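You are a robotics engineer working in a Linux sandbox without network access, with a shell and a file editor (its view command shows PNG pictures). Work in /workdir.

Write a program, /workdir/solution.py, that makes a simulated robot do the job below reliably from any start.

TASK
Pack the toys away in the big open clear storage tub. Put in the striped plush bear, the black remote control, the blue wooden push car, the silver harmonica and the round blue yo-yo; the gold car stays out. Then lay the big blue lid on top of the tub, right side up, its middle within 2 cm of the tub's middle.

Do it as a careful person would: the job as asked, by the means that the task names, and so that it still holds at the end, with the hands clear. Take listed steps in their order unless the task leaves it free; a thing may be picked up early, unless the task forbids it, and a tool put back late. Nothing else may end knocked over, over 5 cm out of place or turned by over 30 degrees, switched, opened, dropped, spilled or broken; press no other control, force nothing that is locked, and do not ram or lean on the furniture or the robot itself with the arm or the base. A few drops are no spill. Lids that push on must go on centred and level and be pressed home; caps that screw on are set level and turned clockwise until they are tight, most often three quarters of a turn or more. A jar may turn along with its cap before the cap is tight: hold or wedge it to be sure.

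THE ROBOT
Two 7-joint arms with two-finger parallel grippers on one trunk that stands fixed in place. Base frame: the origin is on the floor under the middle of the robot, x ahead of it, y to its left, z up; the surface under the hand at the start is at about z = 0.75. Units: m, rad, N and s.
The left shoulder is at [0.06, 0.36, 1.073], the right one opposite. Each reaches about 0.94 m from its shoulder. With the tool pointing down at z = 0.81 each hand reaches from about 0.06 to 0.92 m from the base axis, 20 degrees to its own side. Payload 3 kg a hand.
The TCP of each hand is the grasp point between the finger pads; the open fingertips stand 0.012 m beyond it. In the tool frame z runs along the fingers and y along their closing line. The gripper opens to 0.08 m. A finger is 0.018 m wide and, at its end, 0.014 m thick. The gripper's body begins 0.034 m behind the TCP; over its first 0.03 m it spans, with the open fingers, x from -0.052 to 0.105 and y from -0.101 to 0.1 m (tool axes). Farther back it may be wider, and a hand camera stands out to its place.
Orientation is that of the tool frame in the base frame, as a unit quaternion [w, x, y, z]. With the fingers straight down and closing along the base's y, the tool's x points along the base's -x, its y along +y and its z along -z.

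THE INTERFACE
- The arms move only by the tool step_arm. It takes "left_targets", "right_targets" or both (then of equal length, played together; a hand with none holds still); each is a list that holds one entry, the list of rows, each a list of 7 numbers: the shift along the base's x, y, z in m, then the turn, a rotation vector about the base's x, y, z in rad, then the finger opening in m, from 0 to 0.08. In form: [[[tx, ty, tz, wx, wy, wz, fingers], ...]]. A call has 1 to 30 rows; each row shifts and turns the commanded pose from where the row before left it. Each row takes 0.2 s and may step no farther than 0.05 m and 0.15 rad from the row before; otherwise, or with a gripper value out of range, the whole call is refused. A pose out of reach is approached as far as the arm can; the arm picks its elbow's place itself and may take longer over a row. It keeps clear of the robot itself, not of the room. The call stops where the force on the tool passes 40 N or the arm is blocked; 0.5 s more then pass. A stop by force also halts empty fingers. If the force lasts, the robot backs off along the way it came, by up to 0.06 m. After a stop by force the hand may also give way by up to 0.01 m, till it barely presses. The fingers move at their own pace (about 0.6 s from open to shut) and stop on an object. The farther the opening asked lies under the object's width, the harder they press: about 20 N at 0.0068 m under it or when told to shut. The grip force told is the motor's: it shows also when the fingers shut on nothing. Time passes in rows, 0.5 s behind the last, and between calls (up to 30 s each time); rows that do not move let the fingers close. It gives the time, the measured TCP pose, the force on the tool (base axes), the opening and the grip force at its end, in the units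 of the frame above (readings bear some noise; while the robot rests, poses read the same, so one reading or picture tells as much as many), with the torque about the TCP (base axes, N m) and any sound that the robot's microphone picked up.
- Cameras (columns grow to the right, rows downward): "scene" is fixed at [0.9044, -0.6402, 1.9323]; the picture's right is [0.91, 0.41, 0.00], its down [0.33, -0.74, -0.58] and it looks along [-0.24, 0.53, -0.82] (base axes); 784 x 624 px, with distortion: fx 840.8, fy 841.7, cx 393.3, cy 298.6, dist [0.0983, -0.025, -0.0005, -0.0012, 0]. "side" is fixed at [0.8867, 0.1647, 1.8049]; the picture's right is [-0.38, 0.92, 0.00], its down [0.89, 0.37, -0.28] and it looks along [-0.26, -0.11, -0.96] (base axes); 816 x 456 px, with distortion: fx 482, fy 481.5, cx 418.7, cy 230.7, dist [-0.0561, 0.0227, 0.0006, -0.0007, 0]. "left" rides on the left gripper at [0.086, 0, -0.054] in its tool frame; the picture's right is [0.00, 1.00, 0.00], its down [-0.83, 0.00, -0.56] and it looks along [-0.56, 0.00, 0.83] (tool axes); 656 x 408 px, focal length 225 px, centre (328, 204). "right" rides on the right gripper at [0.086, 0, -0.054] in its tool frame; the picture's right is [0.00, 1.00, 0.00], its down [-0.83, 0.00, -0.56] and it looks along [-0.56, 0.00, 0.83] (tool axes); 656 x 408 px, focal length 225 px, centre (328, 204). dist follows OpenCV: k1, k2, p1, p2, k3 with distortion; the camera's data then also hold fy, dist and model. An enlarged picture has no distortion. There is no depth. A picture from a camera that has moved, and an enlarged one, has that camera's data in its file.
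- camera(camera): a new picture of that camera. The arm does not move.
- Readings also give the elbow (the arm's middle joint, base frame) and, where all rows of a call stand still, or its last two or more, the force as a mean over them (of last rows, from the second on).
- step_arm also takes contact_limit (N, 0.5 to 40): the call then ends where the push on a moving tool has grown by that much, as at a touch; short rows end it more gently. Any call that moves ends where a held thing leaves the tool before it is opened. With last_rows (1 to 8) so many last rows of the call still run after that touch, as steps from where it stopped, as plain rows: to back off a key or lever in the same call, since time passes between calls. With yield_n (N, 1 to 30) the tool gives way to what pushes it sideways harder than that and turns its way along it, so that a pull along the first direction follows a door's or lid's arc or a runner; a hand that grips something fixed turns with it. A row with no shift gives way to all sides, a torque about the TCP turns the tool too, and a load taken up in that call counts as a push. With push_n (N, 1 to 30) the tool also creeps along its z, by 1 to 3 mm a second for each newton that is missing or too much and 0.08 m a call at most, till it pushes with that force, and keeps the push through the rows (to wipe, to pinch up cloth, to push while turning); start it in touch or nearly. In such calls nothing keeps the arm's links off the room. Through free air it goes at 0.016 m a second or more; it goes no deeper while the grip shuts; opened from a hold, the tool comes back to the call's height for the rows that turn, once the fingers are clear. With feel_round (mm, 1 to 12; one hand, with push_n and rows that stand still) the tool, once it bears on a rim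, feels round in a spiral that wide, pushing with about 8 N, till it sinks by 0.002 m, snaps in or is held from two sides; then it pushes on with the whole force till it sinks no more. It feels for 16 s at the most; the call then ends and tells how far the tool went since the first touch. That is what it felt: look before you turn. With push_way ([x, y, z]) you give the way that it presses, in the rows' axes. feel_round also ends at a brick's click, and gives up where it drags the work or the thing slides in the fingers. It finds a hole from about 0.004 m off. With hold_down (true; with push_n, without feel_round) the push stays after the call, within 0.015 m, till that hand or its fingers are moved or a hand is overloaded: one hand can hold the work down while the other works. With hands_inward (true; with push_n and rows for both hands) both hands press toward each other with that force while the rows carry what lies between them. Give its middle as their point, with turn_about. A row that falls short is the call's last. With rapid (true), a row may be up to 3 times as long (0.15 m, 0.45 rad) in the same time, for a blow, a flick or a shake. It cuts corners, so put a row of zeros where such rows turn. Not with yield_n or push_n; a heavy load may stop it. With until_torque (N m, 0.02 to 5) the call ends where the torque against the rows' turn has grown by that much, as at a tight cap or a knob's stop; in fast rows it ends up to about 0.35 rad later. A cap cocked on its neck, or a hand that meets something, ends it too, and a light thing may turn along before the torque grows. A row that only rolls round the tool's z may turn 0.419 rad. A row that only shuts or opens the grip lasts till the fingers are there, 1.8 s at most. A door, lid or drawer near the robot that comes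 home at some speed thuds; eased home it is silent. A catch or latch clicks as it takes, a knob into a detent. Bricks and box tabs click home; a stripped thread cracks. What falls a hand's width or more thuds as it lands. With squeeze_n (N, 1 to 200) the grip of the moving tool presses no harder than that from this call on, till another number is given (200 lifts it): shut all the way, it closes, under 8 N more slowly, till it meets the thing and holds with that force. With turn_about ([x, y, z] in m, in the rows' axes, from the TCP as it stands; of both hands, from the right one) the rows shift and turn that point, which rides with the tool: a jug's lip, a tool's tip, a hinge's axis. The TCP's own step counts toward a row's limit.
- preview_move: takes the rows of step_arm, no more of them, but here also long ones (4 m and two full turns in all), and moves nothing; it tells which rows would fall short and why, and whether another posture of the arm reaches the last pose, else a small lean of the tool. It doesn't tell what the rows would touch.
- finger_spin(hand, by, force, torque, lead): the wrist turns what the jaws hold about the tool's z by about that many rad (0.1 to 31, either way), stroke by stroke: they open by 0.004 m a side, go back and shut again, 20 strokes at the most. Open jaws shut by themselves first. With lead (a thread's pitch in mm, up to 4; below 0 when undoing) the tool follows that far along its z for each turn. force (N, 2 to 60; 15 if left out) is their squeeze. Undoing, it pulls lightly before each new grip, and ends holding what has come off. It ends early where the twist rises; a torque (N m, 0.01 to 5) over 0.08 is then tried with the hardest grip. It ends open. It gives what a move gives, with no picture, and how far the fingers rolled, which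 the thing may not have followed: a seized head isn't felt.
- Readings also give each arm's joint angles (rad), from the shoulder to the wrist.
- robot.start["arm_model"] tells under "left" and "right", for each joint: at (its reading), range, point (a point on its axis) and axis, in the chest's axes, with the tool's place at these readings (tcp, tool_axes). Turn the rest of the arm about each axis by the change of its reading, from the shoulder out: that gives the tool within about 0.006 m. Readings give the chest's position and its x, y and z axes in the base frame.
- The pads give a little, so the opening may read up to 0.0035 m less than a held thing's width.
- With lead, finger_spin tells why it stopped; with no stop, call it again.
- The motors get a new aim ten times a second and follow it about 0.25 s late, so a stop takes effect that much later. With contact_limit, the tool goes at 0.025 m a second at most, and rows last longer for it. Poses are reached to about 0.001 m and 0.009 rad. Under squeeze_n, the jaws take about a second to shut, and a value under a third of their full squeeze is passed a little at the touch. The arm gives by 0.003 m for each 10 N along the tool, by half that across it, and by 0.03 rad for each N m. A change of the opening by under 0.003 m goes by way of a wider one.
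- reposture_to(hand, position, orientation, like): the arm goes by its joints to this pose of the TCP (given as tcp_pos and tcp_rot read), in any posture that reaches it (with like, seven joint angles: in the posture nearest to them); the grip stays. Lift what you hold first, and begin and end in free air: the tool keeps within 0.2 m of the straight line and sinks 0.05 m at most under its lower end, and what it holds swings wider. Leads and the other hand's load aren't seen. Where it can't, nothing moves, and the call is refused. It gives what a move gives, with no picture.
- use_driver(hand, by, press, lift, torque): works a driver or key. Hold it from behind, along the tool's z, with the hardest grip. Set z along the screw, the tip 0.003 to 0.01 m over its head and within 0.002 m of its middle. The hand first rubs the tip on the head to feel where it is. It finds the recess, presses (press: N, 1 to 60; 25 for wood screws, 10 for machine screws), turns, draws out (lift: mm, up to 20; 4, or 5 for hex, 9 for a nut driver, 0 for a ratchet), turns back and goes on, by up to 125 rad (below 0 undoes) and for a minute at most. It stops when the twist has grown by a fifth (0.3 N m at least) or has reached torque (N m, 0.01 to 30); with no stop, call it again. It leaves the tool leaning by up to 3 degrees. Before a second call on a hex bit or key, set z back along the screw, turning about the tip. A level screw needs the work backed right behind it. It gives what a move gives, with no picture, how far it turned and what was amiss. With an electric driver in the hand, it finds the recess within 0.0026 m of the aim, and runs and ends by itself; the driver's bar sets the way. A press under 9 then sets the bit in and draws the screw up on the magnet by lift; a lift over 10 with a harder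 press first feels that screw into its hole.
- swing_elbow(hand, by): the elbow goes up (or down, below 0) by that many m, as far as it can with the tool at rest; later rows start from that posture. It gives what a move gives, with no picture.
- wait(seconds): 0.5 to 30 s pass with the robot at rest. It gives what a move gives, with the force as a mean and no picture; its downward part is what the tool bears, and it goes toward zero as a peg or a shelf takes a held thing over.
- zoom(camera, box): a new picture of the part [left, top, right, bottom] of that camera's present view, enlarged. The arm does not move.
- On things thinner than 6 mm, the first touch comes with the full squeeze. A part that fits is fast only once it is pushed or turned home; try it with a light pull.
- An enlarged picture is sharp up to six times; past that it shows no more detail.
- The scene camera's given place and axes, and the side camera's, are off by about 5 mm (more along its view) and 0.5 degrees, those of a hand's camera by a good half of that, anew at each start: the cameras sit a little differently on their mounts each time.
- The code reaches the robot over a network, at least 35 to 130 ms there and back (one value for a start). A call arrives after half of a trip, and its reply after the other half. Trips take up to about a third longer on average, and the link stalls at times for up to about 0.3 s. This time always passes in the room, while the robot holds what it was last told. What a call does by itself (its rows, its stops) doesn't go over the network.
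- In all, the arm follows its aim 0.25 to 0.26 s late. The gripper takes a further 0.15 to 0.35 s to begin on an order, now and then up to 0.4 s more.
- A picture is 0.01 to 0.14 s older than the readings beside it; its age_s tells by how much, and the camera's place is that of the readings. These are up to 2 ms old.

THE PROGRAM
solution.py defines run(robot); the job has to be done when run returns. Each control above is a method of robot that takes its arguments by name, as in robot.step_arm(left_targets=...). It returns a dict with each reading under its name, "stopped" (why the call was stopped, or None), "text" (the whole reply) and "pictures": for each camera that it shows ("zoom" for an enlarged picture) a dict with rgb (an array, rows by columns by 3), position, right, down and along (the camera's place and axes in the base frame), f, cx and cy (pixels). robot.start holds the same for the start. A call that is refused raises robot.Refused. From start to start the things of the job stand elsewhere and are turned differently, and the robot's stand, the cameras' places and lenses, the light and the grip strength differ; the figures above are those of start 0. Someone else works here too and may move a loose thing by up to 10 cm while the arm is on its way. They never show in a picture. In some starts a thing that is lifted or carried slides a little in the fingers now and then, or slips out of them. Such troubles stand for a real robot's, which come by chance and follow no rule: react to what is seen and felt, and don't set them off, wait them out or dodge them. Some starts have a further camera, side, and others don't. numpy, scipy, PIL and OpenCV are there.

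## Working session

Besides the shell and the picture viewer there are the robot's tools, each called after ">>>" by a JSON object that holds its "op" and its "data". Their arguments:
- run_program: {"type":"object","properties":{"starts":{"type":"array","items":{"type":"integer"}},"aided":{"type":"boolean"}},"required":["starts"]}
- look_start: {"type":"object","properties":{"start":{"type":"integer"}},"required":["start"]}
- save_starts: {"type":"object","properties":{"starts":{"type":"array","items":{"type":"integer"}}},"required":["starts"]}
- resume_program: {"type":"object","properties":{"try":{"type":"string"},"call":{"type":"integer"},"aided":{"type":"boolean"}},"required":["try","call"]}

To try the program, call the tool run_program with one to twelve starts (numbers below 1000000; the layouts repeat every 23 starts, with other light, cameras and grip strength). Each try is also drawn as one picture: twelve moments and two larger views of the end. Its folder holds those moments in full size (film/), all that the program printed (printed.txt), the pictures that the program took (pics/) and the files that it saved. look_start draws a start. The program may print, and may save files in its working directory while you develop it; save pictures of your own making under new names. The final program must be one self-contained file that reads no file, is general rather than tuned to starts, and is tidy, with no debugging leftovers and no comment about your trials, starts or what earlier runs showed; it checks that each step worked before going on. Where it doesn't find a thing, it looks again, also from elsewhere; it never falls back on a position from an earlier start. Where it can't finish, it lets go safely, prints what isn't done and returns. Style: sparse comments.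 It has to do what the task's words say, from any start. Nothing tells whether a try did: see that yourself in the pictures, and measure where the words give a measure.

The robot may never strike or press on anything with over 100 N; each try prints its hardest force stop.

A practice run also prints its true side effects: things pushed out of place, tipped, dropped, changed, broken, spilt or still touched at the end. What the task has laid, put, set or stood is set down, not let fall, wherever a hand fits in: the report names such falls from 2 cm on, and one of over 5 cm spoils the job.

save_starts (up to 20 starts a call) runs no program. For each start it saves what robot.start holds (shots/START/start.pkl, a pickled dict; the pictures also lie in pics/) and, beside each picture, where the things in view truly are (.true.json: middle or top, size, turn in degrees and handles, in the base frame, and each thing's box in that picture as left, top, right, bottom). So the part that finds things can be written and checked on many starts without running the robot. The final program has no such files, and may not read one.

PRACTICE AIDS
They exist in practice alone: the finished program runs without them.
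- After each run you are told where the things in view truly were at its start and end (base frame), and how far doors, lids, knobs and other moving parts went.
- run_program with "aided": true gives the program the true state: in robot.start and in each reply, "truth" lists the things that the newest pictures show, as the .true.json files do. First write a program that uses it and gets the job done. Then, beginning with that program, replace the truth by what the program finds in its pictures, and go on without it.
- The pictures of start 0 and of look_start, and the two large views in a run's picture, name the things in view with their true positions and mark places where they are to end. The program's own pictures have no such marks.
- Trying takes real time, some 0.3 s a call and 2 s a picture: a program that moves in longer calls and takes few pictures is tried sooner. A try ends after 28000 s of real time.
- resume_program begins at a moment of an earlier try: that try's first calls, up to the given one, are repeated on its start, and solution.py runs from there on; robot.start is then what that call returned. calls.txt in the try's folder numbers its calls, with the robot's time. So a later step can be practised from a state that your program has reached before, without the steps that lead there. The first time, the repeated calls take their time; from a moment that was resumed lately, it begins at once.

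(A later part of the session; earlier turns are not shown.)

>>> {"op": "run_program", "data": {"starts": [448,449,450,451,460,463,464,476,478,481,528]}}

```text
start 448: the program ran to its end; ended at 420 s after 177 calls; force stops 0; side effects: none; picture: runs/100_start448/film.png
truly, at the start (base frame, m): striped plush bear middle [0.609, -0.372, 0.78]; clear storage tub middle [0.486, 0.017, 0.804], turned 16.0 degrees; blue wooden push car middle [0.621, 0.271, 0.785], turned -50.0 degrees; black remote control middle [0.737, -0.197, 0.765], turned 44.0 degrees; yo-yo middle [0.779, 0.081, 0.768], turned 19.0 degrees; harmonica middle [0.859, 0.01, 0.76], turned -6.0 degrees; blue tub lid middle [0.37, -0.275, 0.757], turned -90.0 degrees; front push car wheels middle [0.646, 0.242, 0.766], turned to -0.0 degrees (shut 0.0, open 360.0); rear push car wheels middle [0.596, 0.3, 0.766], turned to -0.0 degrees (shut 0.0, open 360.0); orange forward key middle [0.724, -0.231, 0.767], slid to -0.0 (shut 0.0, open 0.002); battery middle [0.56, 0.385, 0.761], turned 3.0 degrees; kitchen scale tare button middle [0.729, 0.42, 0.769], slid to -0.0 (shut 0.0, open 0.002); black reverse key middle [0.745, -0.208, 0.766], slid to -0.0 (shut 0.0, open 0.002)
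truly, at the end (base frame, m): striped plush bear middle [0.468, 0.083, 0.785]; clear storage tub middle [0.486, 0.017, 0.804], turned 16.0 degrees; blue wooden push car middle [0.486, -0.036, 0.789], turned -160.0 degrees; black remote control middle [0.459, 0.008, 0.769], turned 16.0 degrees; yo-yo middle [0.54, 0.039, 0.772], turned -154.0 degrees; harmonica middle [0.446, 0.005, 0.795], turned 16.0 degrees; blue tub lid middle [0.486, 0.017, 0.857], turned -74.0 degrees; sponge middle [0.55, 0.595, 0.766]; plastic cup middle [0.675, 0.62, 0.8], turned -90.0 degrees; battery middle [0.56, 0.455, 0.761], turned -3.0 degrees; rear axle middle [0.663, -0.516, 0.765], turned to -0.0 degrees (shut 0.0, open 360.0); surface spray bottle trigger middle [0.844, 0.62, 0.93], turned to -0.0 degrees (shut 0.0, open 20.0); right car door middle [0.721, -0.549, 0.779], turned to 0.0 degrees (shut 0.0, open 60.0); battery middle [0.56, 0.42, 0.761], turned 0.0 degrees; gold toy car middle [0.715, -0.515, 0.781], turned -89.0 degrees; white battery tray middle [0.56, 0.42, 0.757], turned -90.0 degrees
truly, parts that move: front push car wheels turns from 0 (shut) to 360 (open) degrees: -0 at the start, -19.8 to 2.8 on the way, 2.8 at the end; rear push car wheels turns from 0 (shut) to 360 (open) degrees: -0 at the start, -3 to 19.8 on the way, 19.8 at the end; orange forward key slides from 0 (shut) to 2 (open) mm: -0 at the start, -0 to -0 on the way, -0 at the end; kitchen scale tare button slides from 0 (shut) to 2 (open) mm: -0 at the start, -0 to -0 on the way, -0 at the end; black reverse key slides from 0 (shut) to 2 (open) mm: -0 at the start, -0 to -0 on the way, -0 at the end; clear pencil case lid turns from 0 (shut) to 110 (open) degrees: 134.7 at the start, 134.7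 to 134.7 on the way, 134.7 at the end; left car door turns from 0 (shut) to 60 (open) degrees: 0 at the start, 0 to 0 on the way, 0 at the end; rear axle turns from 0 (shut) to 360 (open) degrees: -0 at the start, -0 to -0 on the way, -0 at the end

start 449: the program ran to its end; ended at 541 s after 220 calls; force stops 0; side effects: none; picture: runs/100_start449/film.png
truly, at the start (base frame, m): striped plush bear middle [0.666, -0.042, 0.78]; clear storage tub middle [0.565, 0.298, 0.804], turned -88.0 degrees; blue wooden push car middle [0.823, 0.409, 0.785], turned 92.0 degrees; black remote control middle [0.823, -0.047, 0.765], turned -55.0 degrees; yo-yo middle [0.803, 0.07, 0.768], turned 51.0 degrees; harmonica middle [0.731, 0.117, 0.76], turned -88.0 degrees; blue tub lid middle [0.42, -0.037, 0.757], turned -90.0 degrees; rear axle middle [0.713, -0.279, 0.765], turned to -0.0 degrees (shut 0.0, open 360.0); left car door middle [0.77, -0.245, 0.779], turned to 0.0 degrees (shut 0.0, open 60.0); gold toy car middle [0.765, -0.278, 0.781], turned -89.0 degrees; right car door middle [0.771, -0.312, 0.779], turned to 0.0 degrees (shut 0.0, open 60.0); orange forward key middle [0.791, -0.029, 0.767], slid to -0.0 (shut 0.0, open 0.002); left front wheel middle [0.817, -0.241, 0.765], turned to 0.0 degrees (shut 0.0, open 360.0); small steel screwdriver middle [0.741, -0.383, 0.754], turned -149.0 degrees; battery middle [0.61, 0.485, 0.761], turned 3.0 degrees; battery middle [0.61, 0.52, 0.761], turned 0.0 degrees
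truly, at the end (base frame, m): striped plush bear middle [0.565, 0.232, 0.786]; clear storage tub middle [0.565, 0.298, 0.804], turned -88.0 degrees; blue wooden push car middle [0.558, 0.357, 0.789], turned -176.0 degrees; black remote control middle [0.533, 0.303, 0.769], turned 3.0 degrees; yo-yo middle [0.631, 0.304, 0.772], turned 72.0 degrees; harmonica middle [0.532, 0.303, 0.795], turned -178.0 degrees; blue tub lid middle [0.565, 0.299, 0.857], turned -87.0 degrees; battery middle [0.61, 0.555, 0.761], turned -3.0 degrees; sponge middle [0.6, 0.695, 0.766]; battery middle [0.61, 0.52, 0.761], turned 0.0 degrees; white battery tray middle [0.61, 0.52, 0.757], turned -90.0 degrees; battery middle [0.61, 0.485, 0.761], turned 3.0 degrees; plastic cup middle [0.725, 0.72, 0.8], turned -90.0 degrees; front push car wheels middle [0.52, 0.355, 0.77], turned to -8.7 degrees (shut 0.0, open 360.0); rear push car wheels middle [0.596, 0.36, 0.77], turned to -20.4 degrees (shut 0.0, open 360.0); kitchen scale tare button middle [0.779, 0.52, 0.769], slid to -0.0 (shut 0.0, open 0.002)
truly, parts that move: rear axle turns from 0 (shut) to 360 (open) degrees: -0 at the start, -0 to -0 on the way, -0 at the end; left car door turns from 0 (shut) to 60 (open) degrees: 0 at the start, 0 to 0 on the way, 0 at the end; right car door turns from 0 (shut) to 60 (open) degrees: 0 at the start, 0 to 0 on the way, 0 at the end; orange forward key slides from 0 (shut) to 2 (open) mm: -0 at the start, -0 to -0 on the way, -0 at the end; left front wheel turns from 0 (shut) to 360 (open) degrees: 0 at the start, 0 to 0 on the way, 0 at the end; rear push car wheels turns from 0 (shut) to 360 (open) degrees: 0 at the start, -20.4 to 0.5 on the way, -20.4 at the end; right front wheel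 turns from 0 (shut) to 360 (open) degrees: 0 at the start, 0 to 0 on the way, 0 at the end; black reverse key slides from 0 (shut) to 2 (open) mm: -0 at the start, -0 to -0 on the way, -0 at the end

start 450: the program ran to its end; ended at 484 s after 203 calls; force stops 0; side effects: none; picture: runs/100_start450/film.png
truly, at the start (base frame, m): striped plush bear middle [0.613, -0.158, 0.78]; clear storage tub middle [0.56, 0.133, 0.804], turned -86.0 degrees; blue wooden push car middle [0.88, 0.145, 0.785], turned -73.0 degrees; black remote control middle [0.773, -0.143, 0.765], turned -43.0 degrees; yo-yo middle [0.856, 0.271, 0.768], turned -63.0 degrees; harmonica middle [0.806, 0.011, 0.76], turned 33.0 degrees; blue tub lid middle [0.39, -0.14, 0.757], turned -90.0 degrees; rear axle middle [0.683, -0.382, 0.765], turned to -0.0 degrees (shut 0.0, open 360.0); orange forward key middle [0.737, -0.132, 0.767], slid to -0.0 (shut 0.0, open 0.002); left car door middle [0.74, -0.348, 0.779], turned to 0.0 degrees (shut 0.0, open 60.0); battery middle [0.61, 0.435, 0.761], turned 3.0 degrees; black reverse key middle [0.761, -0.152, 0.766], slid to -0.0 (shut 0.0, open 0.002); gold toy car middle [0.735, -0.381, 0.781], turned -89.0 degrees; battery middle [0.61, 0.47, 0.761], turned 0.0 degrees
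truly, at the end (base frame, m): striped plush bear middle [0.498, 0.126, 0.785]; clear storage tub middle [0.562, 0.132, 0.804], turned -85.0 degrees; blue wooden push car middle [0.619, 0.137, 0.789], turned -81.0 degrees; black remote control middle [0.562, 0.163, 0.769], turned -87.0 degrees; yo-yo middle [0.549, 0.062, 0.772], turned -166.0 degrees; harmonica middle [0.562, 0.173, 0.795], turned -86.0 degrees; blue tub lid middle [0.562, 0.132, 0.857], turned -86.0 degrees; sponge middle [0.6, 0.645, 0.766]; battery middle [0.61, 0.505, 0.761], turned -3.0 degrees; plastic cup middle [0.725, 0.67, 0.8], turned -90.0 degrees; battery middle [0.61, 0.47, 0.761], turned 0.0 degrees; white battery tray middle [0.61, 0.47, 0.757], turned -90.0 degrees; battery middle [0.61, 0.435, 0.761], turned 3.0 degrees; small steel screwdriver middle [0.71, -0.485, 0.754], turned -149.0 degrees; surface spray bottle trigger middle [0.894, 0.67, 0.93], turned to -0.0 degrees (shut 0.0, open 20.0); rear axle middle [0.683, -0.382, 0.765], turned to -0.0 degrees (shut 0.0, open 360.0)
truly, parts that move: rear axle turns from 0 (shut) to 360 (open) degrees: -0 at the start, -0 to -0 on the way, -0 at the end; orange forward key slides from 0 (shut) to 2 (open) mm: -0 at the start, -0 to -0 on the way, -0 at the end; left car door turns from 0 (shut) to 60 (open) degrees: 0 at the start, 0 to 0 on the way, 0 at the end; black reverse key slides from 0 (shut) to 2 (open) mm: -0 at the start, -0 to -0 on the way, -0 at the end; right car door turns from 0 (shut) to 60 (open) degrees: 0 at the start, 0 to 0 on the way, 0 at the end; left front wheel turns from 0 (shut) to 360 (open) degrees: 0 at the start, 0 to 0 on the way, 0 at the end; rear push car wheels turns from 0 (shut) to 360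 (open) degrees: 0 at the start, -6.5 to 2.7 on the way, -6.5 at the end; front push car wheels turns from 0 (shut) to 360 (open) degrees: 0 at the start, -14.8 to 5.8 on the way, -14.8 at the end

start 451: the program ran to its end; ended at 358 s after 153 calls; force stops 0; side effects: none; picture: runs/100_start451/film.png
truly, at the start (base frame, m): striped plush bear middle [0.609, -0.271, 0.78]; clear storage tub middle [0.49, 0.182, 0.804], turned 24.0 degrees; blue wooden push car middle [0.719, 0.067, 0.785], turned 54.0 degrees; black remote control middle [0.686, -0.077, 0.765], turned 46.0 degrees; yo-yo middle [0.825, 0.265, 0.768], turned -167.0 degrees; harmonica middle [0.569, -0.079, 0.76], turned -139.0 degrees; blue tub lid middle [0.37, -0.175, 0.757], turned -90.0 degrees; battery middle [0.56, 0.435, 0.761], turned 3.0 degrees; battery middle [0.56, 0.47, 0.761], turned 0.0 degrees; white battery tray middle [0.56, 0.47, 0.757], turned -90.0 degrees; battery middle [0.56, 0.505, 0.761], turned -3.0 degrees; kitchen scale tare button middle [0.729, 0.47, 0.769], slid to -0.0 (shut 0.0, open 0.002); left car door middle [0.72, -0.381, 0.779], turned to 0.0 degrees (shut 0.0, open 60.0); rear axle middle [0.663, -0.416, 0.765], turned to -0.0 degrees (shut 0.0, open 360.0)
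truly, at the end (base frame, m): striped plush bear middle [0.426, 0.154, 0.785]; clear storage tub middle [0.489, 0.182, 0.804], turned 24.0 degrees; blue wooden push car middle [0.545, 0.196, 0.789], turned -70.0 degrees; black remote control middle [0.502, 0.156, 0.769], turned 114.0 degrees; yo-yo middle [0.449, 0.239, 0.772], turned 119.0 degrees; harmonica middle [0.506, 0.145, 0.795], turned -66.0 degrees; blue tub lid middle [0.489, 0.182, 0.857], turned -65.0 degrees; sponge middle [0.55, 0.645, 0.766]; plastic cup middle [0.675, 0.67, 0.8], turned -90.0 degrees; battery middle [0.56, 0.505, 0.761], turned -3.0 degrees; battery middle [0.56, 0.47, 0.761], turned 0.0 degrees; white battery tray middle [0.56, 0.47, 0.757], turned -90.0 degrees; battery middle [0.56, 0.435, 0.761], turned 3.0 degrees; surface spray bottle trigger middle [0.844, 0.67, 0.93], turned to -0.0 degrees (shut 0.0, open 20.0); small steel screwdriver middle [0.691, -0.52, 0.754], turned -149.0 degrees; rear axle middle [0.663, -0.416, 0.765], turned to -0.0 degrees (shut 0.0, open 360.0)
truly, parts that move: kitchen scale tare button slides from 0 (shut) to 2 (open) mm: -0 at the start, -0 to -0 on the way, -0 at the end; left car door turns from 0 (shut) to 60 (open) degrees: 0 at the start, 0 to 0 on the way, 0 at the end; rear axle turns from 0 (shut) to 360 (open) degrees: -0 at the start, -0 to -0 on the way, -0 at the end; orange forward key slides from 0 (shut) to 2 (open) mm: -0 at the start, -0 to -0 on the way, -0 at the end; black reverse key slides from 0 (shut) to 2 (open) mm: -0 at the start, -0 to -0 on the way, -0 at the end; left front wheel turns from 0 (shut) to 360 (open) degrees: 0 at the start, 0 to 0 on the way, 0 at the end; right car door turns from 0 (shut) to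 60 (open) degrees: 0 at the start, 0 to 0 on the way, 0 at the end; front push car wheels turns from 0 (shut) to 360 (open) degrees: 0 at the start, -5.2 to 0 on the way, -1.8 at the end

start 460: the program ran to its end; ended at 389 s after 168 calls; force stops 0; side effects: none; picture: runs/100_start460/film.png
truly, at the start (base frame, m): striped plush bear middle [0.68, -0.143, 0.78]; clear storage tub middle [0.562, 0.225, 0.804], turned 159.0 degrees; blue wooden push car middle [0.812, 0.374, 0.785], turned -168.0 degrees; black remote control middle [0.772, -0.191, 0.765], turned 111.0 degrees; yo-yo middle [0.771, 0.215, 0.768], turned -81.0 degrees; harmonica middle [0.697, 0.013, 0.76], turned -14.0 degrees; blue tub lid middle [0.42, -0.098, 0.757], turned -90.0 degrees; battery middle [0.61, 0.435, 0.761], turned 3.0 degrees; front push car wheels middle [0.775, 0.366, 0.766], turned to 0.0 degrees (shut 0.0, open 360.0); battery middle [0.61, 0.47, 0.761], turned 0.0 degrees; white battery tray middle [0.61, 0.47, 0.757], turned -90.0 degrees; black reverse key middle [0.786, -0.188, 0.766], slid to -0.0 (shut 0.0, open 0.002); battery middle [0.61, 0.505, 0.761], turned -3.0 degrees; orange forward key middle [0.799, -0.216, 0.767], slid to -0.0 (shut 0.0, open 0.002); kitchen scale tare button middle [0.779, 0.47, 0.769], slid to -0.0 (shut 0.0, open 0.002); left car door middle [0.77, -0.306, 0.779], turned to 0.0 degrees (shut 0.0, open 60.0)
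truly, at the end (base frame, m): striped plush bear middle [0.623, 0.203, 0.785]; clear storage tub middle [0.561, 0.225, 0.804], turned 159.0 degrees; blue wooden push car middle [0.511, 0.25, 0.789], turned 73.0 degrees; black remote control middle [0.577, 0.251, 0.769], turned -120.0 degrees; yo-yo middle [0.537, 0.157, 0.772], turned -48.0 degrees; harmonica middle [0.576, 0.257, 0.795], turned -110.0 degrees; blue tub lid middle [0.561, 0.225, 0.857], turned -111.0 degrees; sponge middle [0.6, 0.645, 0.766]; battery middle [0.61, 0.505, 0.761], turned -3.0 degrees; battery middle [0.61, 0.47, 0.761], turned 0.0 degrees; plastic cup middle [0.725, 0.67, 0.8], turned -90.0 degrees; white battery tray middle [0.61, 0.47, 0.757], turned -90.0 degrees; battery middle [0.61, 0.435, 0.761], turned 3.0 degrees; surface spray bottle trigger middle [0.894, 0.67, 0.93], turned to -0.0 degrees (shut 0.0, open 20.0); kitchen scale tare button middle [0.779, 0.47, 0.769], slid to -0.0 (shut 0.0, open 0.002); small steel screwdriver middle [0.741, -0.444, 0.754], turned -149.0 degrees
truly, parts that move: front push car wheels turns from 0 (shut) to 360 (open) degrees: 0 at the start, -3 to 1030.4 on the way, 1030.4 at the end; black reverse key slides from 0 (shut) to 2 (open) mm: -0 at the start, -0 to -0 on the way, -0 at the end; orange forward key slides from 0 (shut) to 2 (open) mm: -0 at the start, -0 to -0 on the way, -0 at the end; kitchen scale tare button slides from 0 (shut) to 2 (open) mm: -0 at the start, -0 to -0 on the way, -0 at the end; left car door turns from 0 (shut) to 60 (open) degrees: 0 at the start, 0 to 0 on the way, 0 at the end; rear axle turns from 0 (shut) to 360 (open) degrees: -0 at the start, -0 to -0 on the way, -0 at the end; right car door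 turns from 0 (shut) to 60 (open) degrees: 0 at the start, 0 to 0 on the way, 0 at the end; left front wheel turns from 0 (shut) to 360 (open) degrees: 0 at the start, 0 to 0 on the way, 0 at the end

start 463: the program ran to its end; ended at 490 s after 201 calls; force stops 0; side effects: none; picture: runs/100_start463/film.png
truly, at the start (base frame, m): striped plush bear middle [0.715, -0.239, 0.78]; clear storage tub middle [0.567, 0.218, 0.804], turned -142.0 degrees; blue wooden push car middle [0.864, 0.319, 0.785], turned -51.0 degrees; black remote control middle [0.725, -0.071, 0.765], turned 92.0 degrees; yo-yo middle [0.88, 0.033, 0.768], turned 162.0 degrees; harmonica middle [0.837, -0.095, 0.76], turned -87.0 degrees; blue tub lid middle [0.42, -0.184, 0.757], turned -90.0 degrees; battery middle [0.61, 0.435, 0.761], turned 3.0 degrees; battery middle [0.61, 0.47, 0.761], turned 0.0 degrees; white battery tray middle [0.61, 0.47, 0.757], turned -90.0 degrees; battery middle [0.61, 0.505, 0.761], turned -3.0 degrees; rear push car wheels middle [0.84, 0.348, 0.766], turned to 0.0 degrees (shut 0.0, open 360.0); kitchen scale tare button middle [0.779, 0.47, 0.769], slid to -0.0 (shut 0.0, open 0.002); front push car wheels middle [0.888, 0.289, 0.766], turned to 0.0 degrees (shut 0.0, open 360.0)
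truly, at the end (base frame, m): striped plush bear middle [0.609, 0.165, 0.785]; clear storage tub middle [0.567, 0.219, 0.804], turned -142.0 degrees; blue wooden push car middle [0.539, 0.273, 0.789], turned 34.0 degrees; black remote control middle [0.59, 0.241, 0.769], turned -140.0 degrees; yo-yo middle [0.524, 0.175, 0.772], turned 175.0 degrees; harmonica middle [0.595, 0.246, 0.795], turned -142.0 degrees; blue tub lid middle [0.567, 0.219, 0.857], turned -52.0 degrees; sponge middle [0.6, 0.645, 0.766]; battery middle [0.61, 0.505, 0.761], turned -3.0 degrees; battery middle [0.61, 0.47, 0.761], turned 0.0 degrees; plastic cup middle [0.725, 0.67, 0.8], turned -90.0 degrees; white battery tray middle [0.61, 0.47, 0.757], turned -90.0 degrees; battery middle [0.61, 0.435, 0.761], turned 3.0 degrees; rear axle middle [0.713, -0.425, 0.765], turned to -0.0 degrees (shut 0.0, open 360.0); surface spray bottle trigger middle [0.894, 0.67, 0.93], turned to -0.0 degrees (shut 0.0, open 20.0); small steel screwdriver middle [0.741, -0.529, 0.754], turned -149.0 degrees
truly, parts that move: rear push car wheels turns from 0 (shut) to 360 (open) degrees: 0 at the start, -11.1 to 0 on the way, -7.2 at the end; kitchen scale tare button slides from 0 (shut) to 2 (open) mm: -0 at the start, -0 to -0 on the way, -0 at the end; front push car wheels turns from 0 (shut) to 360 (open) degrees: 0 at the start, -9.5 to 0 on the way, -5.6 at the end; orange forward key slides from 0 (shut) to 2 (open) mm: -0 at the start, -0 to -0 on the way, -0 at the end; rear axle turns from 0 (shut) to 360 (open) degrees: -0 at the start, -0 to -0 on the way, -0 at the end; black reverse key slides from 0 (shut) to 2 (open) mm: -0 at the start, -0 to -0 on the way, -0 at the end; left car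 door turns from 0 (shut) to 60 (open) degrees: 0 at the start, 0 to 0 on the way, 0 at the end; right car door turns from 0 (shut) to 60 (open) degrees: 0 at the start, 0 to 0 on the way, 0 at the end

start 464: the program ran to its end; ended at 430 s after 180 calls; force stops 0; side effects: none; picture: runs/100_start464/film.png
truly, at the start (base frame, m): striped plush bear middle [0.641, -0.208, 0.78]; clear storage tub middle [0.473, 0.134, 0.804], turned 76.0 degrees; blue wooden push car middle [0.737, 0.199, 0.785], turned 168.0 degrees; black remote control middle [0.858, -0.032, 0.765], turned -159.0 degrees; yo-yo middle [0.713, 0.036, 0.768], turned 165.0 degrees; harmonica middle [0.854, 0.082, 0.76], turned 149.0 degrees; blue tub lid middle [0.404, -0.19, 0.757], turned -90.0 degrees; battery middle [0.56, 0.385, 0.761], turned 3.0 degrees; battery middle [0.56, 0.42, 0.761], turned 0.0 degrees; white battery tray middle [0.56, 0.42, 0.757], turned -90.0 degrees; battery middle [0.56, 0.455, 0.761], turned -3.0 degrees; front push car wheels middle [0.7, 0.207, 0.766], turned to 0.0 degrees (shut 0.0, open 360.0); left car door middle [0.754, -0.398, 0.779], turned to 0.0 degrees (shut 0.0, open 60.0); kitchen scale tare button middle [0.729, 0.42, 0.769], slid to -0.0 (shut 0.0, open 0.002); clear pencil case middle [0.867, -0.186, 0.76], turned -90.0 degrees; gold toy car middle [0.749, -0.431, 0.781], turned -89.0 degrees
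truly, at the end (base frame, m): striped plush bear middle [0.407, 0.141, 0.785]; clear storage tub middle [0.476, 0.132, 0.804], turned 76.0 degrees; blue wooden push car middle [0.532, 0.111, 0.789], turned -107.0 degrees; black remote control middle [0.47, 0.103, 0.769], turned 75.0 degrees; yo-yo middle [0.477, 0.198, 0.772], turned -132.0 degrees; harmonica middle [0.47, 0.098, 0.795], turned 75.0 degrees; blue tub lid middle [0.475, 0.132, 0.857], turned -104.0 degrees; sponge middle [0.55, 0.595, 0.766]; plastic cup middle [0.675, 0.62, 0.8], turned -90.0 degrees; battery middle [0.56, 0.455, 0.761], turned -3.0 degrees; battery middle [0.56, 0.42, 0.761], turned 0.0 degrees; white battery tray middle [0.56, 0.42, 0.757], turned -90.0 degrees; battery middle [0.56, 0.385, 0.761], turned 3.0 degrees; rear axle middle [0.697, -0.432, 0.765], turned to -0.0 degrees (shut 0.0, open 360.0); small steel screwdriver middle [0.724, -0.535, 0.754], turned -149.0 degrees; right car door middle [0.755, -0.465, 0.779], turned to 0.0 degrees (shut 0.0, open 60.0)
truly, parts that move: front push car wheels turns from 0 (shut) to 360 (open) degrees: 0 at the start, -3.9 to 4.7 on the way, 1.2 at the end; left car door turns from 0 (shut) to 60 (open) degrees: 0 at the start, 0 to 0 on the way, 0 at the end; kitchen scale tare button slides from 0 (shut) to 2 (open) mm: -0 at the start, -0 to -0 on the way, -0 at the end; rear axle turns from 0 (shut) to 360 (open) degrees: -0 at the start, -0 to -0 on the way, -0 at the end; rear push car wheels turns from 0 (shut) to 360 (open) degrees: 0 at the start, -14.4 to 4.9 on the way, -10 at the end; clear pencil case lid turns from 0 (shut) to 110 (open) degrees: 134.7 at the start, 134.7 to 134.7 on the way, 134.7 at the end; left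 front wheel turns from 0 (shut) to 360 (open) degrees: 0 at the start, 0 to 0 on the way, 0 at the end; black reverse key slides from 0 (shut) to 2 (open) mm: -0 at the start, -0 to -0 on the way, -0 at the end

start 476: the program ran to its end; ended at 453 s after 190 calls; force stops 0; side effects: none; picture: runs/100_start476/film.png
truly, at the start (base frame, m): striped plush bear middle [0.587, -0.162, 0.78]; clear storage tub middle [0.556, 0.192, 0.804], turned 172.0 degrees; blue wooden push car middle [0.773, 0.149, 0.785], turned 87.0 degrees; black remote control middle [0.756, -0.26, 0.765], turned -6.0 degrees; yo-yo middle [0.896, 0.031, 0.768], turned 78.0 degrees; harmonica middle [0.768, -0.097, 0.76], turned 129.0 degrees; blue tub lid middle [0.37, -0.23, 0.757], turned -90.0 degrees; orange forward key middle [0.722, -0.272, 0.767], slid to -0.0 (shut 0.0, open 0.002); black reverse key middle [0.753, -0.274, 0.766], slid to -0.0 (shut 0.0, open 0.002); left car door middle [0.72, -0.437, 0.779], turned to 0.0 degrees (shut 0.0, open 60.0); battery middle [0.56, 0.385, 0.761], turned 3.0 degrees; gold toy car middle [0.715, -0.47, 0.781], turned -89.0 degrees; rear axle middle [0.663, -0.471, 0.765], turned to -0.0 degrees (shut 0.0, open 360.0); left front wheel middle [0.767, -0.433, 0.765], turned to 0.0 degrees (shut 0.0, open 360.0); battery middle [0.56, 0.42, 0.761], turned 0.0 degrees; white battery tray middle [0.56, 0.42, 0.757], turned -90.0 degrees
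truly, at the end (base frame, m): striped plush bear middle [0.481, 0.21, 0.785]; clear storage tub middle [0.549, 0.201, 0.804], turned 173.0 degrees; blue wooden push car middle [0.607, 0.187, 0.789], turned -101.0 degrees; black remote control middle [0.55, 0.175, 0.769], turned 83.0 degrees; yo-yo middle [0.551, 0.265, 0.772], turned 147.0 degrees; harmonica middle [0.549, 0.163, 0.795], turned -96.0 degrees; blue tub lid middle [0.548, 0.201, 0.857], turned -95.0 degrees; sponge middle [0.55, 0.595, 0.766]; plastic cup middle [0.675, 0.62, 0.8], turned -90.0 degrees; battery middle [0.56, 0.455, 0.761], turned -3.0 degrees; surface spray bottle trigger middle [0.844, 0.62, 0.93], turned to -0.0 degrees (shut 0.0, open 20.0); battery middle [0.56, 0.42, 0.761], turned 0.0 degrees; rear axle middle [0.663, -0.471, 0.765], turned to -0.0 degrees (shut 0.0, open 360.0); right car door middle [0.721, -0.504, 0.779], turned to 0.0 degrees (shut 0.0, open 60.0); white battery tray middle [0.56, 0.42, 0.757], turned -90.0 degrees; small steel screwdriver middle [0.69, -0.575, 0.754], turned -149.0 degrees
truly, parts that move: orange forward key slides from 0 (shut) to 2 (open) mm: -0 at the start, -0 to -0 on the way, -0 at the end; black reverse key slides from 0 (shut) to 2 (open) mm: -0 at the start, -0 to -0 on the way, -0 at the end; left car door turns from 0 (shut) to 60 (open) degrees: 0 at the start, 0 to 0 on the way, 0 at the end; rear axle turns from 0 (shut) to 360 (open) degrees: -0 at the start, -0 to -0 on the way, -0 at the end; left front wheel turns from 0 (shut) to 360 (open) degrees: 0 at the start, 0 to 0 on the way, 0 at the end; front push car wheels turns from 0 (shut) to 360 (open) degrees: 0 at the start, 0 to 9.4 on the way, 9.4 at the end; kitchen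 scale tare button slides from 0 (shut) to 2 (open) mm: -0 at the start, -0 to -0 on the way, -0 at the end; rear push car wheels turns from 0 (shut) to 360 (open) degrees: 0 at the start, -3.6 to 4.4 on the way, 4.4 at the end

start 478: the program ran to its end; ended at 546 s after 234 calls; force stops 0; side effects: none; picture: runs/100_start478/film.png
truly, at the start (base frame, m): striped plush bear middle [0.646, -0.153, 0.78]; clear storage tub middle [0.471, 0.121, 0.804], turned 60.0 degrees; blue wooden push car middle [0.899, 0.225, 0.785], turned -146.0 degrees; black remote control middle [0.771, -0.352, 0.765], turned 5.0 degrees; yo-yo middle [0.701, 0.213, 0.768], turned -158.0 degrees; harmonica middle [0.876, 0.047, 0.76], turned -172.0 degrees; blue tub lid middle [0.401, -0.19, 0.757], turned -90.0 degrees; battery middle [0.56, 0.385, 0.761], turned 3.0 degrees; battery middle [0.56, 0.42, 0.761], turned 0.0 degrees; white battery tray middle [0.56, 0.42, 0.757], turned -90.0 degrees; battery middle [0.56, 0.455, 0.761], turned -3.0 degrees; kitchen scale tare button middle [0.729, 0.42, 0.769], slid to -0.0 (shut 0.0, open 0.002); orange forward key middle [0.739, -0.371, 0.767], slid to -0.0 (shut 0.0, open 0.002); left car door middle [0.752, -0.398, 0.779], turned to 0.0 degrees (shut 0.0, open 60.0); front push car wheels middle [0.868, 0.203, 0.766], turned to 0.0 degrees (shut 0.0, open 360.0); rear axle middle [0.695, -0.432, 0.765], turned to -0.0 degrees (shut 0.0, open 360.0)
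truly, at the end (base frame, m): striped plush bear middle [0.41, 0.145, 0.786]; clear storage tub middle [0.471, 0.121, 0.804], turned 60.0 degrees; blue wooden push car middle [0.514, 0.08, 0.789], turned 56.0 degrees; black remote control middle [0.454, 0.092, 0.769], turned 57.0 degrees; yo-yo middle [0.491, 0.18, 0.772], turned 66.0 degrees; harmonica middle [0.45, 0.092, 0.795], turned -120.0 degrees; blue tub lid middle [0.471, 0.121, 0.857], turned -120.0 degrees; sponge middle [0.55, 0.595, 0.766]; plastic cup middle [0.675, 0.62, 0.8], turned -90.0 degrees; battery middle [0.56, 0.455, 0.761], turned -3.0 degrees; surface spray bottle trigger middle [0.844, 0.62, 0.93], turned to -0.0 degrees (shut 0.0, open 20.0); battery middle [0.56, 0.42, 0.761], turned 0.0 degrees; white battery tray middle [0.56, 0.42, 0.757], turned -90.0 degrees; battery middle [0.56, 0.385, 0.761], turned 3.0 degrees; rear axle middle [0.695, -0.432, 0.765], turned to -0.0 degrees (shut 0.0, open 360.0); small steel screwdriver middle [0.722, -0.535, 0.754], turned -149.0 degrees
truly, parts that move: kitchen scale tare button slides from 0 (shut) to 2 (open) mm: -0 at the start, -0 to -0 on the way, -0 at the end; orange forward key slides from 0 (shut) to 2 (open) mm: -0 at the start, -0 to -0 on the way, -0 at the end; left car door turns from 0 (shut) to 60 (open) degrees: 0 at the start, 0 to 0 on the way, 0 at the end; front push car wheels turns from 0 (shut) to 360 (open) degrees: 0 at the start, 0 to 28.5 on the way, 22.4 at the end; rear axle turns from 0 (shut) to 360 (open) degrees: -0 at the start, -0 to -0 on the way, -0 at the end; black reverse key slides from 0 (shut) to 2 (open) mm: -0 at the start, -0 to -0 on the way, -0 at the end; clear pencil case lid turns from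 0 (shut) to 110 (open) degrees: 134.7 at the start, 134.7 to 134.7 on the way, 134.7 at the end; left front wheel turns from 0 (shut) to 360 (open) degrees: 0 at the start, 0 to 0 on the way, 0 at the end

start 481: the program ran to its end; ended at 482 s after 195 calls; force stops 0; side effects: none; picture: runs/100_start481/film.png
truly, at the start (base frame, m): striped plush bear middle [0.607, -0.201, 0.78]; clear storage tub middle [0.543, 0.144, 0.804], turned 106.0 degrees; blue wooden push car middle [0.769, 0.291, 0.785], turned -79.0 degrees; black remote control middle [0.761, -0.229, 0.765], turned -77.0 degrees; yo-yo middle [0.873, -0.006, 0.768], turned 128.0 degrees; harmonica middle [0.57, -0.076, 0.76], turned 167.0 degrees; blue tub lid middle [0.37, -0.228, 0.757], turned -90.0 degrees; orange forward key middle [0.738, -0.201, 0.767], slid to -0.0 (shut 0.0, open 0.002); black reverse key middle [0.747, -0.23, 0.766], slid to -0.0 (shut 0.0, open 0.002); battery middle [0.56, 0.385, 0.761], turned 3.0 degrees; battery middle [0.56, 0.42, 0.761], turned 0.0 degrees; white battery tray middle [0.56, 0.42, 0.757], turned -90.0 degrees; front push car wheels middle [0.776, 0.254, 0.766], turned to -0.0 degrees (shut 0.0, open 360.0); battery middle [0.56, 0.455, 0.761], turned -3.0 degrees
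truly, at the end (base frame, m): striped plush bear middle [0.481, 0.125, 0.786]; clear storage tub middle [0.545, 0.145, 0.804], turned 106.0 degrees; blue wooden push car middle [0.599, 0.167, 0.789], turned 106.0 degrees; black remote control middle [0.544, 0.171, 0.769], turned -76.0 degrees; yo-yo middle [0.552, 0.08, 0.772], turned -122.0 degrees; harmonica middle [0.536, 0.185, 0.795], turned 106.0 degrees; blue tub lid middle [0.545, 0.145, 0.857], turned -73.0 degrees; sponge middle [0.55, 0.595, 0.766]; plastic cup middle [0.675, 0.62, 0.8], turned -90.0 degrees; battery middle [0.56, 0.455, 0.761], turned -3.0 degrees; surface spray bottle trigger middle [0.844, 0.62, 0.93], turned to -0.0 degrees (shut 0.0, open 20.0); battery middle [0.56, 0.42, 0.761], turned 0.0 degrees; rear axle middle [0.663, -0.47, 0.765], turned to -0.0 degrees (shut 0.0, open 360.0); white battery tray middle [0.56, 0.42, 0.757], turned -90.0 degrees; right car door middle [0.721, -0.503, 0.779], turned to 0.0 degrees (shut 0.0, open 60.0); small steel screwdriver middle [0.69, -0.574, 0.754], turned -149.0 degrees
truly, parts that move: orange forward key slides from 0 (shut) to 2 (open) mm: -0 at the start, -0 to -0 on the way, -0 at the end; black reverse key slides from 0 (shut) to 2 (open) mm: -0 at the start, -0 to -0 on the way, -0 at the end; front push car wheels turns from 0 (shut) to 360 (open) degrees: -0 at the start, -3.4 to 0.4 on the way, -3.4 at the end; rear axle turns from 0 (shut) to 360 (open) degrees: -0 at the start, -0 to -0 on the way, -0 at the end; left car door turns from 0 (shut) to 60 (open) degrees: 0 at the start, 0 to 0 on the way, 0 at the end; rear push car wheels turns from 0 (shut) to 360 (open) degrees: -0 at the start, -2.3 to 0.7 on the way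, -1.7 at the end; clear pencil case lid turns from 0 (shut) to 110 (open) degrees: 134.7 at the start, 134.7 to 134.7 on the way, 134.7 at the end; kitchen scale tare button slides from 0 (shut) to 2 (open) mm: -0 at the start, -0 to -0 on the way, -0 at the end

start 528: the program ran to its end; ended at 480 s after 204 calls; force stops 0; side effects: none; picture: runs/100_start528/film.png
truly, at the start (base frame, m): striped plush bear middle [0.543, -0.238, 0.78]; clear storage tub middle [0.482, 0.014, 0.804], turned -86.0 degrees; blue wooden push car middle [0.639, 0.301, 0.785], turned 84.0 degrees; black remote control middle [0.703, -0.382, 0.765], turned -25.0 degrees; yo-yo middle [0.918, -0.113, 0.768], turned 62.0 degrees; harmonica middle [0.772, -0.024, 0.76], turned -100.0 degrees; blue tub lid middle [0.317, -0.29, 0.757], turned -90.0 degrees; rear push car wheels middle [0.635, 0.263, 0.766], turned to 0.0 degrees (shut 0.0, open 360.0); battery middle [0.56, 0.285, 0.761], turned 3.0 degrees; battery middle [0.56, 0.32, 0.761], turned 0.0 degrees; white battery tray middle [0.56, 0.32, 0.757], turned -90.0 degrees; front push car wheels middle [0.643, 0.339, 0.766], turned to 0.0 degrees (shut 0.0, open 360.0); battery middle [0.56, 0.355, 0.761], turned -3.0 degrees; left car door middle [0.667, -0.497, 0.779], turned to 0.0 degrees (shut 0.0, open 60.0); orange forward key middle [0.667, -0.383, 0.767], slid to -0.0 (shut 0.0, open 0.002); kitchen scale tare button middle [0.729, 0.32, 0.769], slid to -0.0 (shut 0.0, open 0.002)
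truly, at the end (base frame, m): striped plush bear middle [0.47, 0.081, 0.786]; clear storage tub middle [0.482, 0.014, 0.804], turned -86.0 degrees; blue wooden push car middle [0.496, -0.033, 0.789], turned 3.0 degrees; black remote control middle [0.518, 0.013, 0.769], turned -177.0 degrees; yo-yo middle [0.416, 0.011, 0.772], turned 82.0 degrees; harmonica middle [0.523, 0.019, 0.795], turned -176.0 degrees; blue tub lid middle [0.482, 0.014, 0.857], turned -87.0 degrees; sponge middle [0.55, 0.495, 0.766]; plastic cup middle [0.675, 0.52, 0.8], turned -90.0 degrees; rear axle middle [0.61, -0.532, 0.765], turned to -0.0 degrees (shut 0.0, open 360.0); right car door middle [0.668, -0.564, 0.779], turned to 0.0 degrees (shut 0.0, open 60.0); gold toy car middle [0.662, -0.531, 0.781], turned -89.0 degrees; left car door middle [0.667, -0.497, 0.779], turned to 0.0 degrees (shut 0.0, open 60.0); small steel screwdriver middle [0.638, -0.635, 0.754], turned -149.0 degrees; surface spray bottle trigger middle [0.844, 0.52, 0.93], turned to -0.0 degrees (shut 0.0, open 20.0); left front wheel middle [0.714, -0.494, 0.765], turned to 0.0 degrees (shut 0.0, open 360.0)
truly, parts that move: rear push car wheels turns from 0 (shut) to 360 (open) degrees: 0 at the start, -2.9 to 3.1 on the way, 3.1 at the end; front push car wheels turns from 0 (shut) to 360 (open) degrees: 0 at the start, -6.2 to 0 on the way, -0.2 at the end; left car door turns from 0 (shut) to 60 (open) degrees: 0 at the start, 0 to 0 on the way, 0 at the end; orange forward key slides from 0 (shut) to 2 (open) mm: -0 at the start, -0 to -0 on the way, -0 at the end; kitchen scale tare button slides from 0 (shut) to 2 (open) mm: -0 at the start, -0 to -0 on the way, -0 at the end; black reverse key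 slides from 0 (shut) to 2 (open) mm: -0 at the start, -0 to -0 on the way, -0 at the end; surface spray bottle trigger turns from 0 (shut) to 20 (open) degrees: -0 at the start, -0 to -0 on the way, -0 at the end; rear axle turns from 0 (shut) to 360 (open) degrees: -0 at the start, -0 to -0 on the way, -0 at the end
```

```bash
cd /workdir && for d in runs/099_* runs/100_*; do echo "== $d  printed: $(wc -c < $d/printed.txt) bytes"; done; ls runs/100_start478; head -30 runs/100_start478/calls.txt | cut -c1-220
```

```text
== runs/099_start439  printed: 0 bytes
== runs/099_start442  printed: 0 bytes
== runs/099_start444  printed: 0 bytes
== runs/099_start445  printed: 0 bytes
== runs/099_start446  printed: 0 bytes
== runs/099_start447  printed: 0 bytes
== runs/099_start456  printed: 0 bytes
== runs/099_start461  printed: 0 bytes
== runs/099_start466  printed: 0 bytes
== runs/099_start475  printed: 0 bytes
== runs/099_start477  printed: 0 bytes
== runs/099_start480  printed: 0 bytes
== runs/100_start448  printed: 0 bytes
== runs/100_start449  printed: 0 bytes
== runs/100_start450  printed: 0 bytes
== runs/100_start451  printed: 0 bytes
== runs/100_start460  printed: 0 bytes
== runs/100_start463  printed: 0 bytes
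== runs/100_start464  printed: 0 bytes
== runs/100_start476  printed: 0 bytes
== runs/100_start478  printed: 0 bytes
== runs/100_start481  printed: 0 bytes
== runs/100_start528  printed: 0 bytes
calls.txt
film
film.png
pics
printed.txt
solution.py
1 2.5 s step_arm
2 2.6 s camera
3 2.7 s camera
4 6.9 s step_arm
5 7.0 s camera
6 7.1 s camera
7 10.7 s step_arm
8 10.8 s camera
9 10.9 s camera
10 13.9 s step_arm
11 14.0 s camera
12 14.1 s camera
13 18.1 s step_arm
14 21.9 s step_arm
15 22.0 s camera
16 24.2 s step_arm
17 24.3 s camera
18 28.3 s step_arm
19 33.5 s step_arm
20 33.6 s camera
21 35.8 s step_arm
22 35.9 s camera
23 54.1 s step_arm
24 58.7 s step_arm
25 58.8 s camera
26 61.2 s step_arm
27 61.3 s camera
28 67.8 s step_arm
29 67.9 s camera
30 69.0 s step_arm
```

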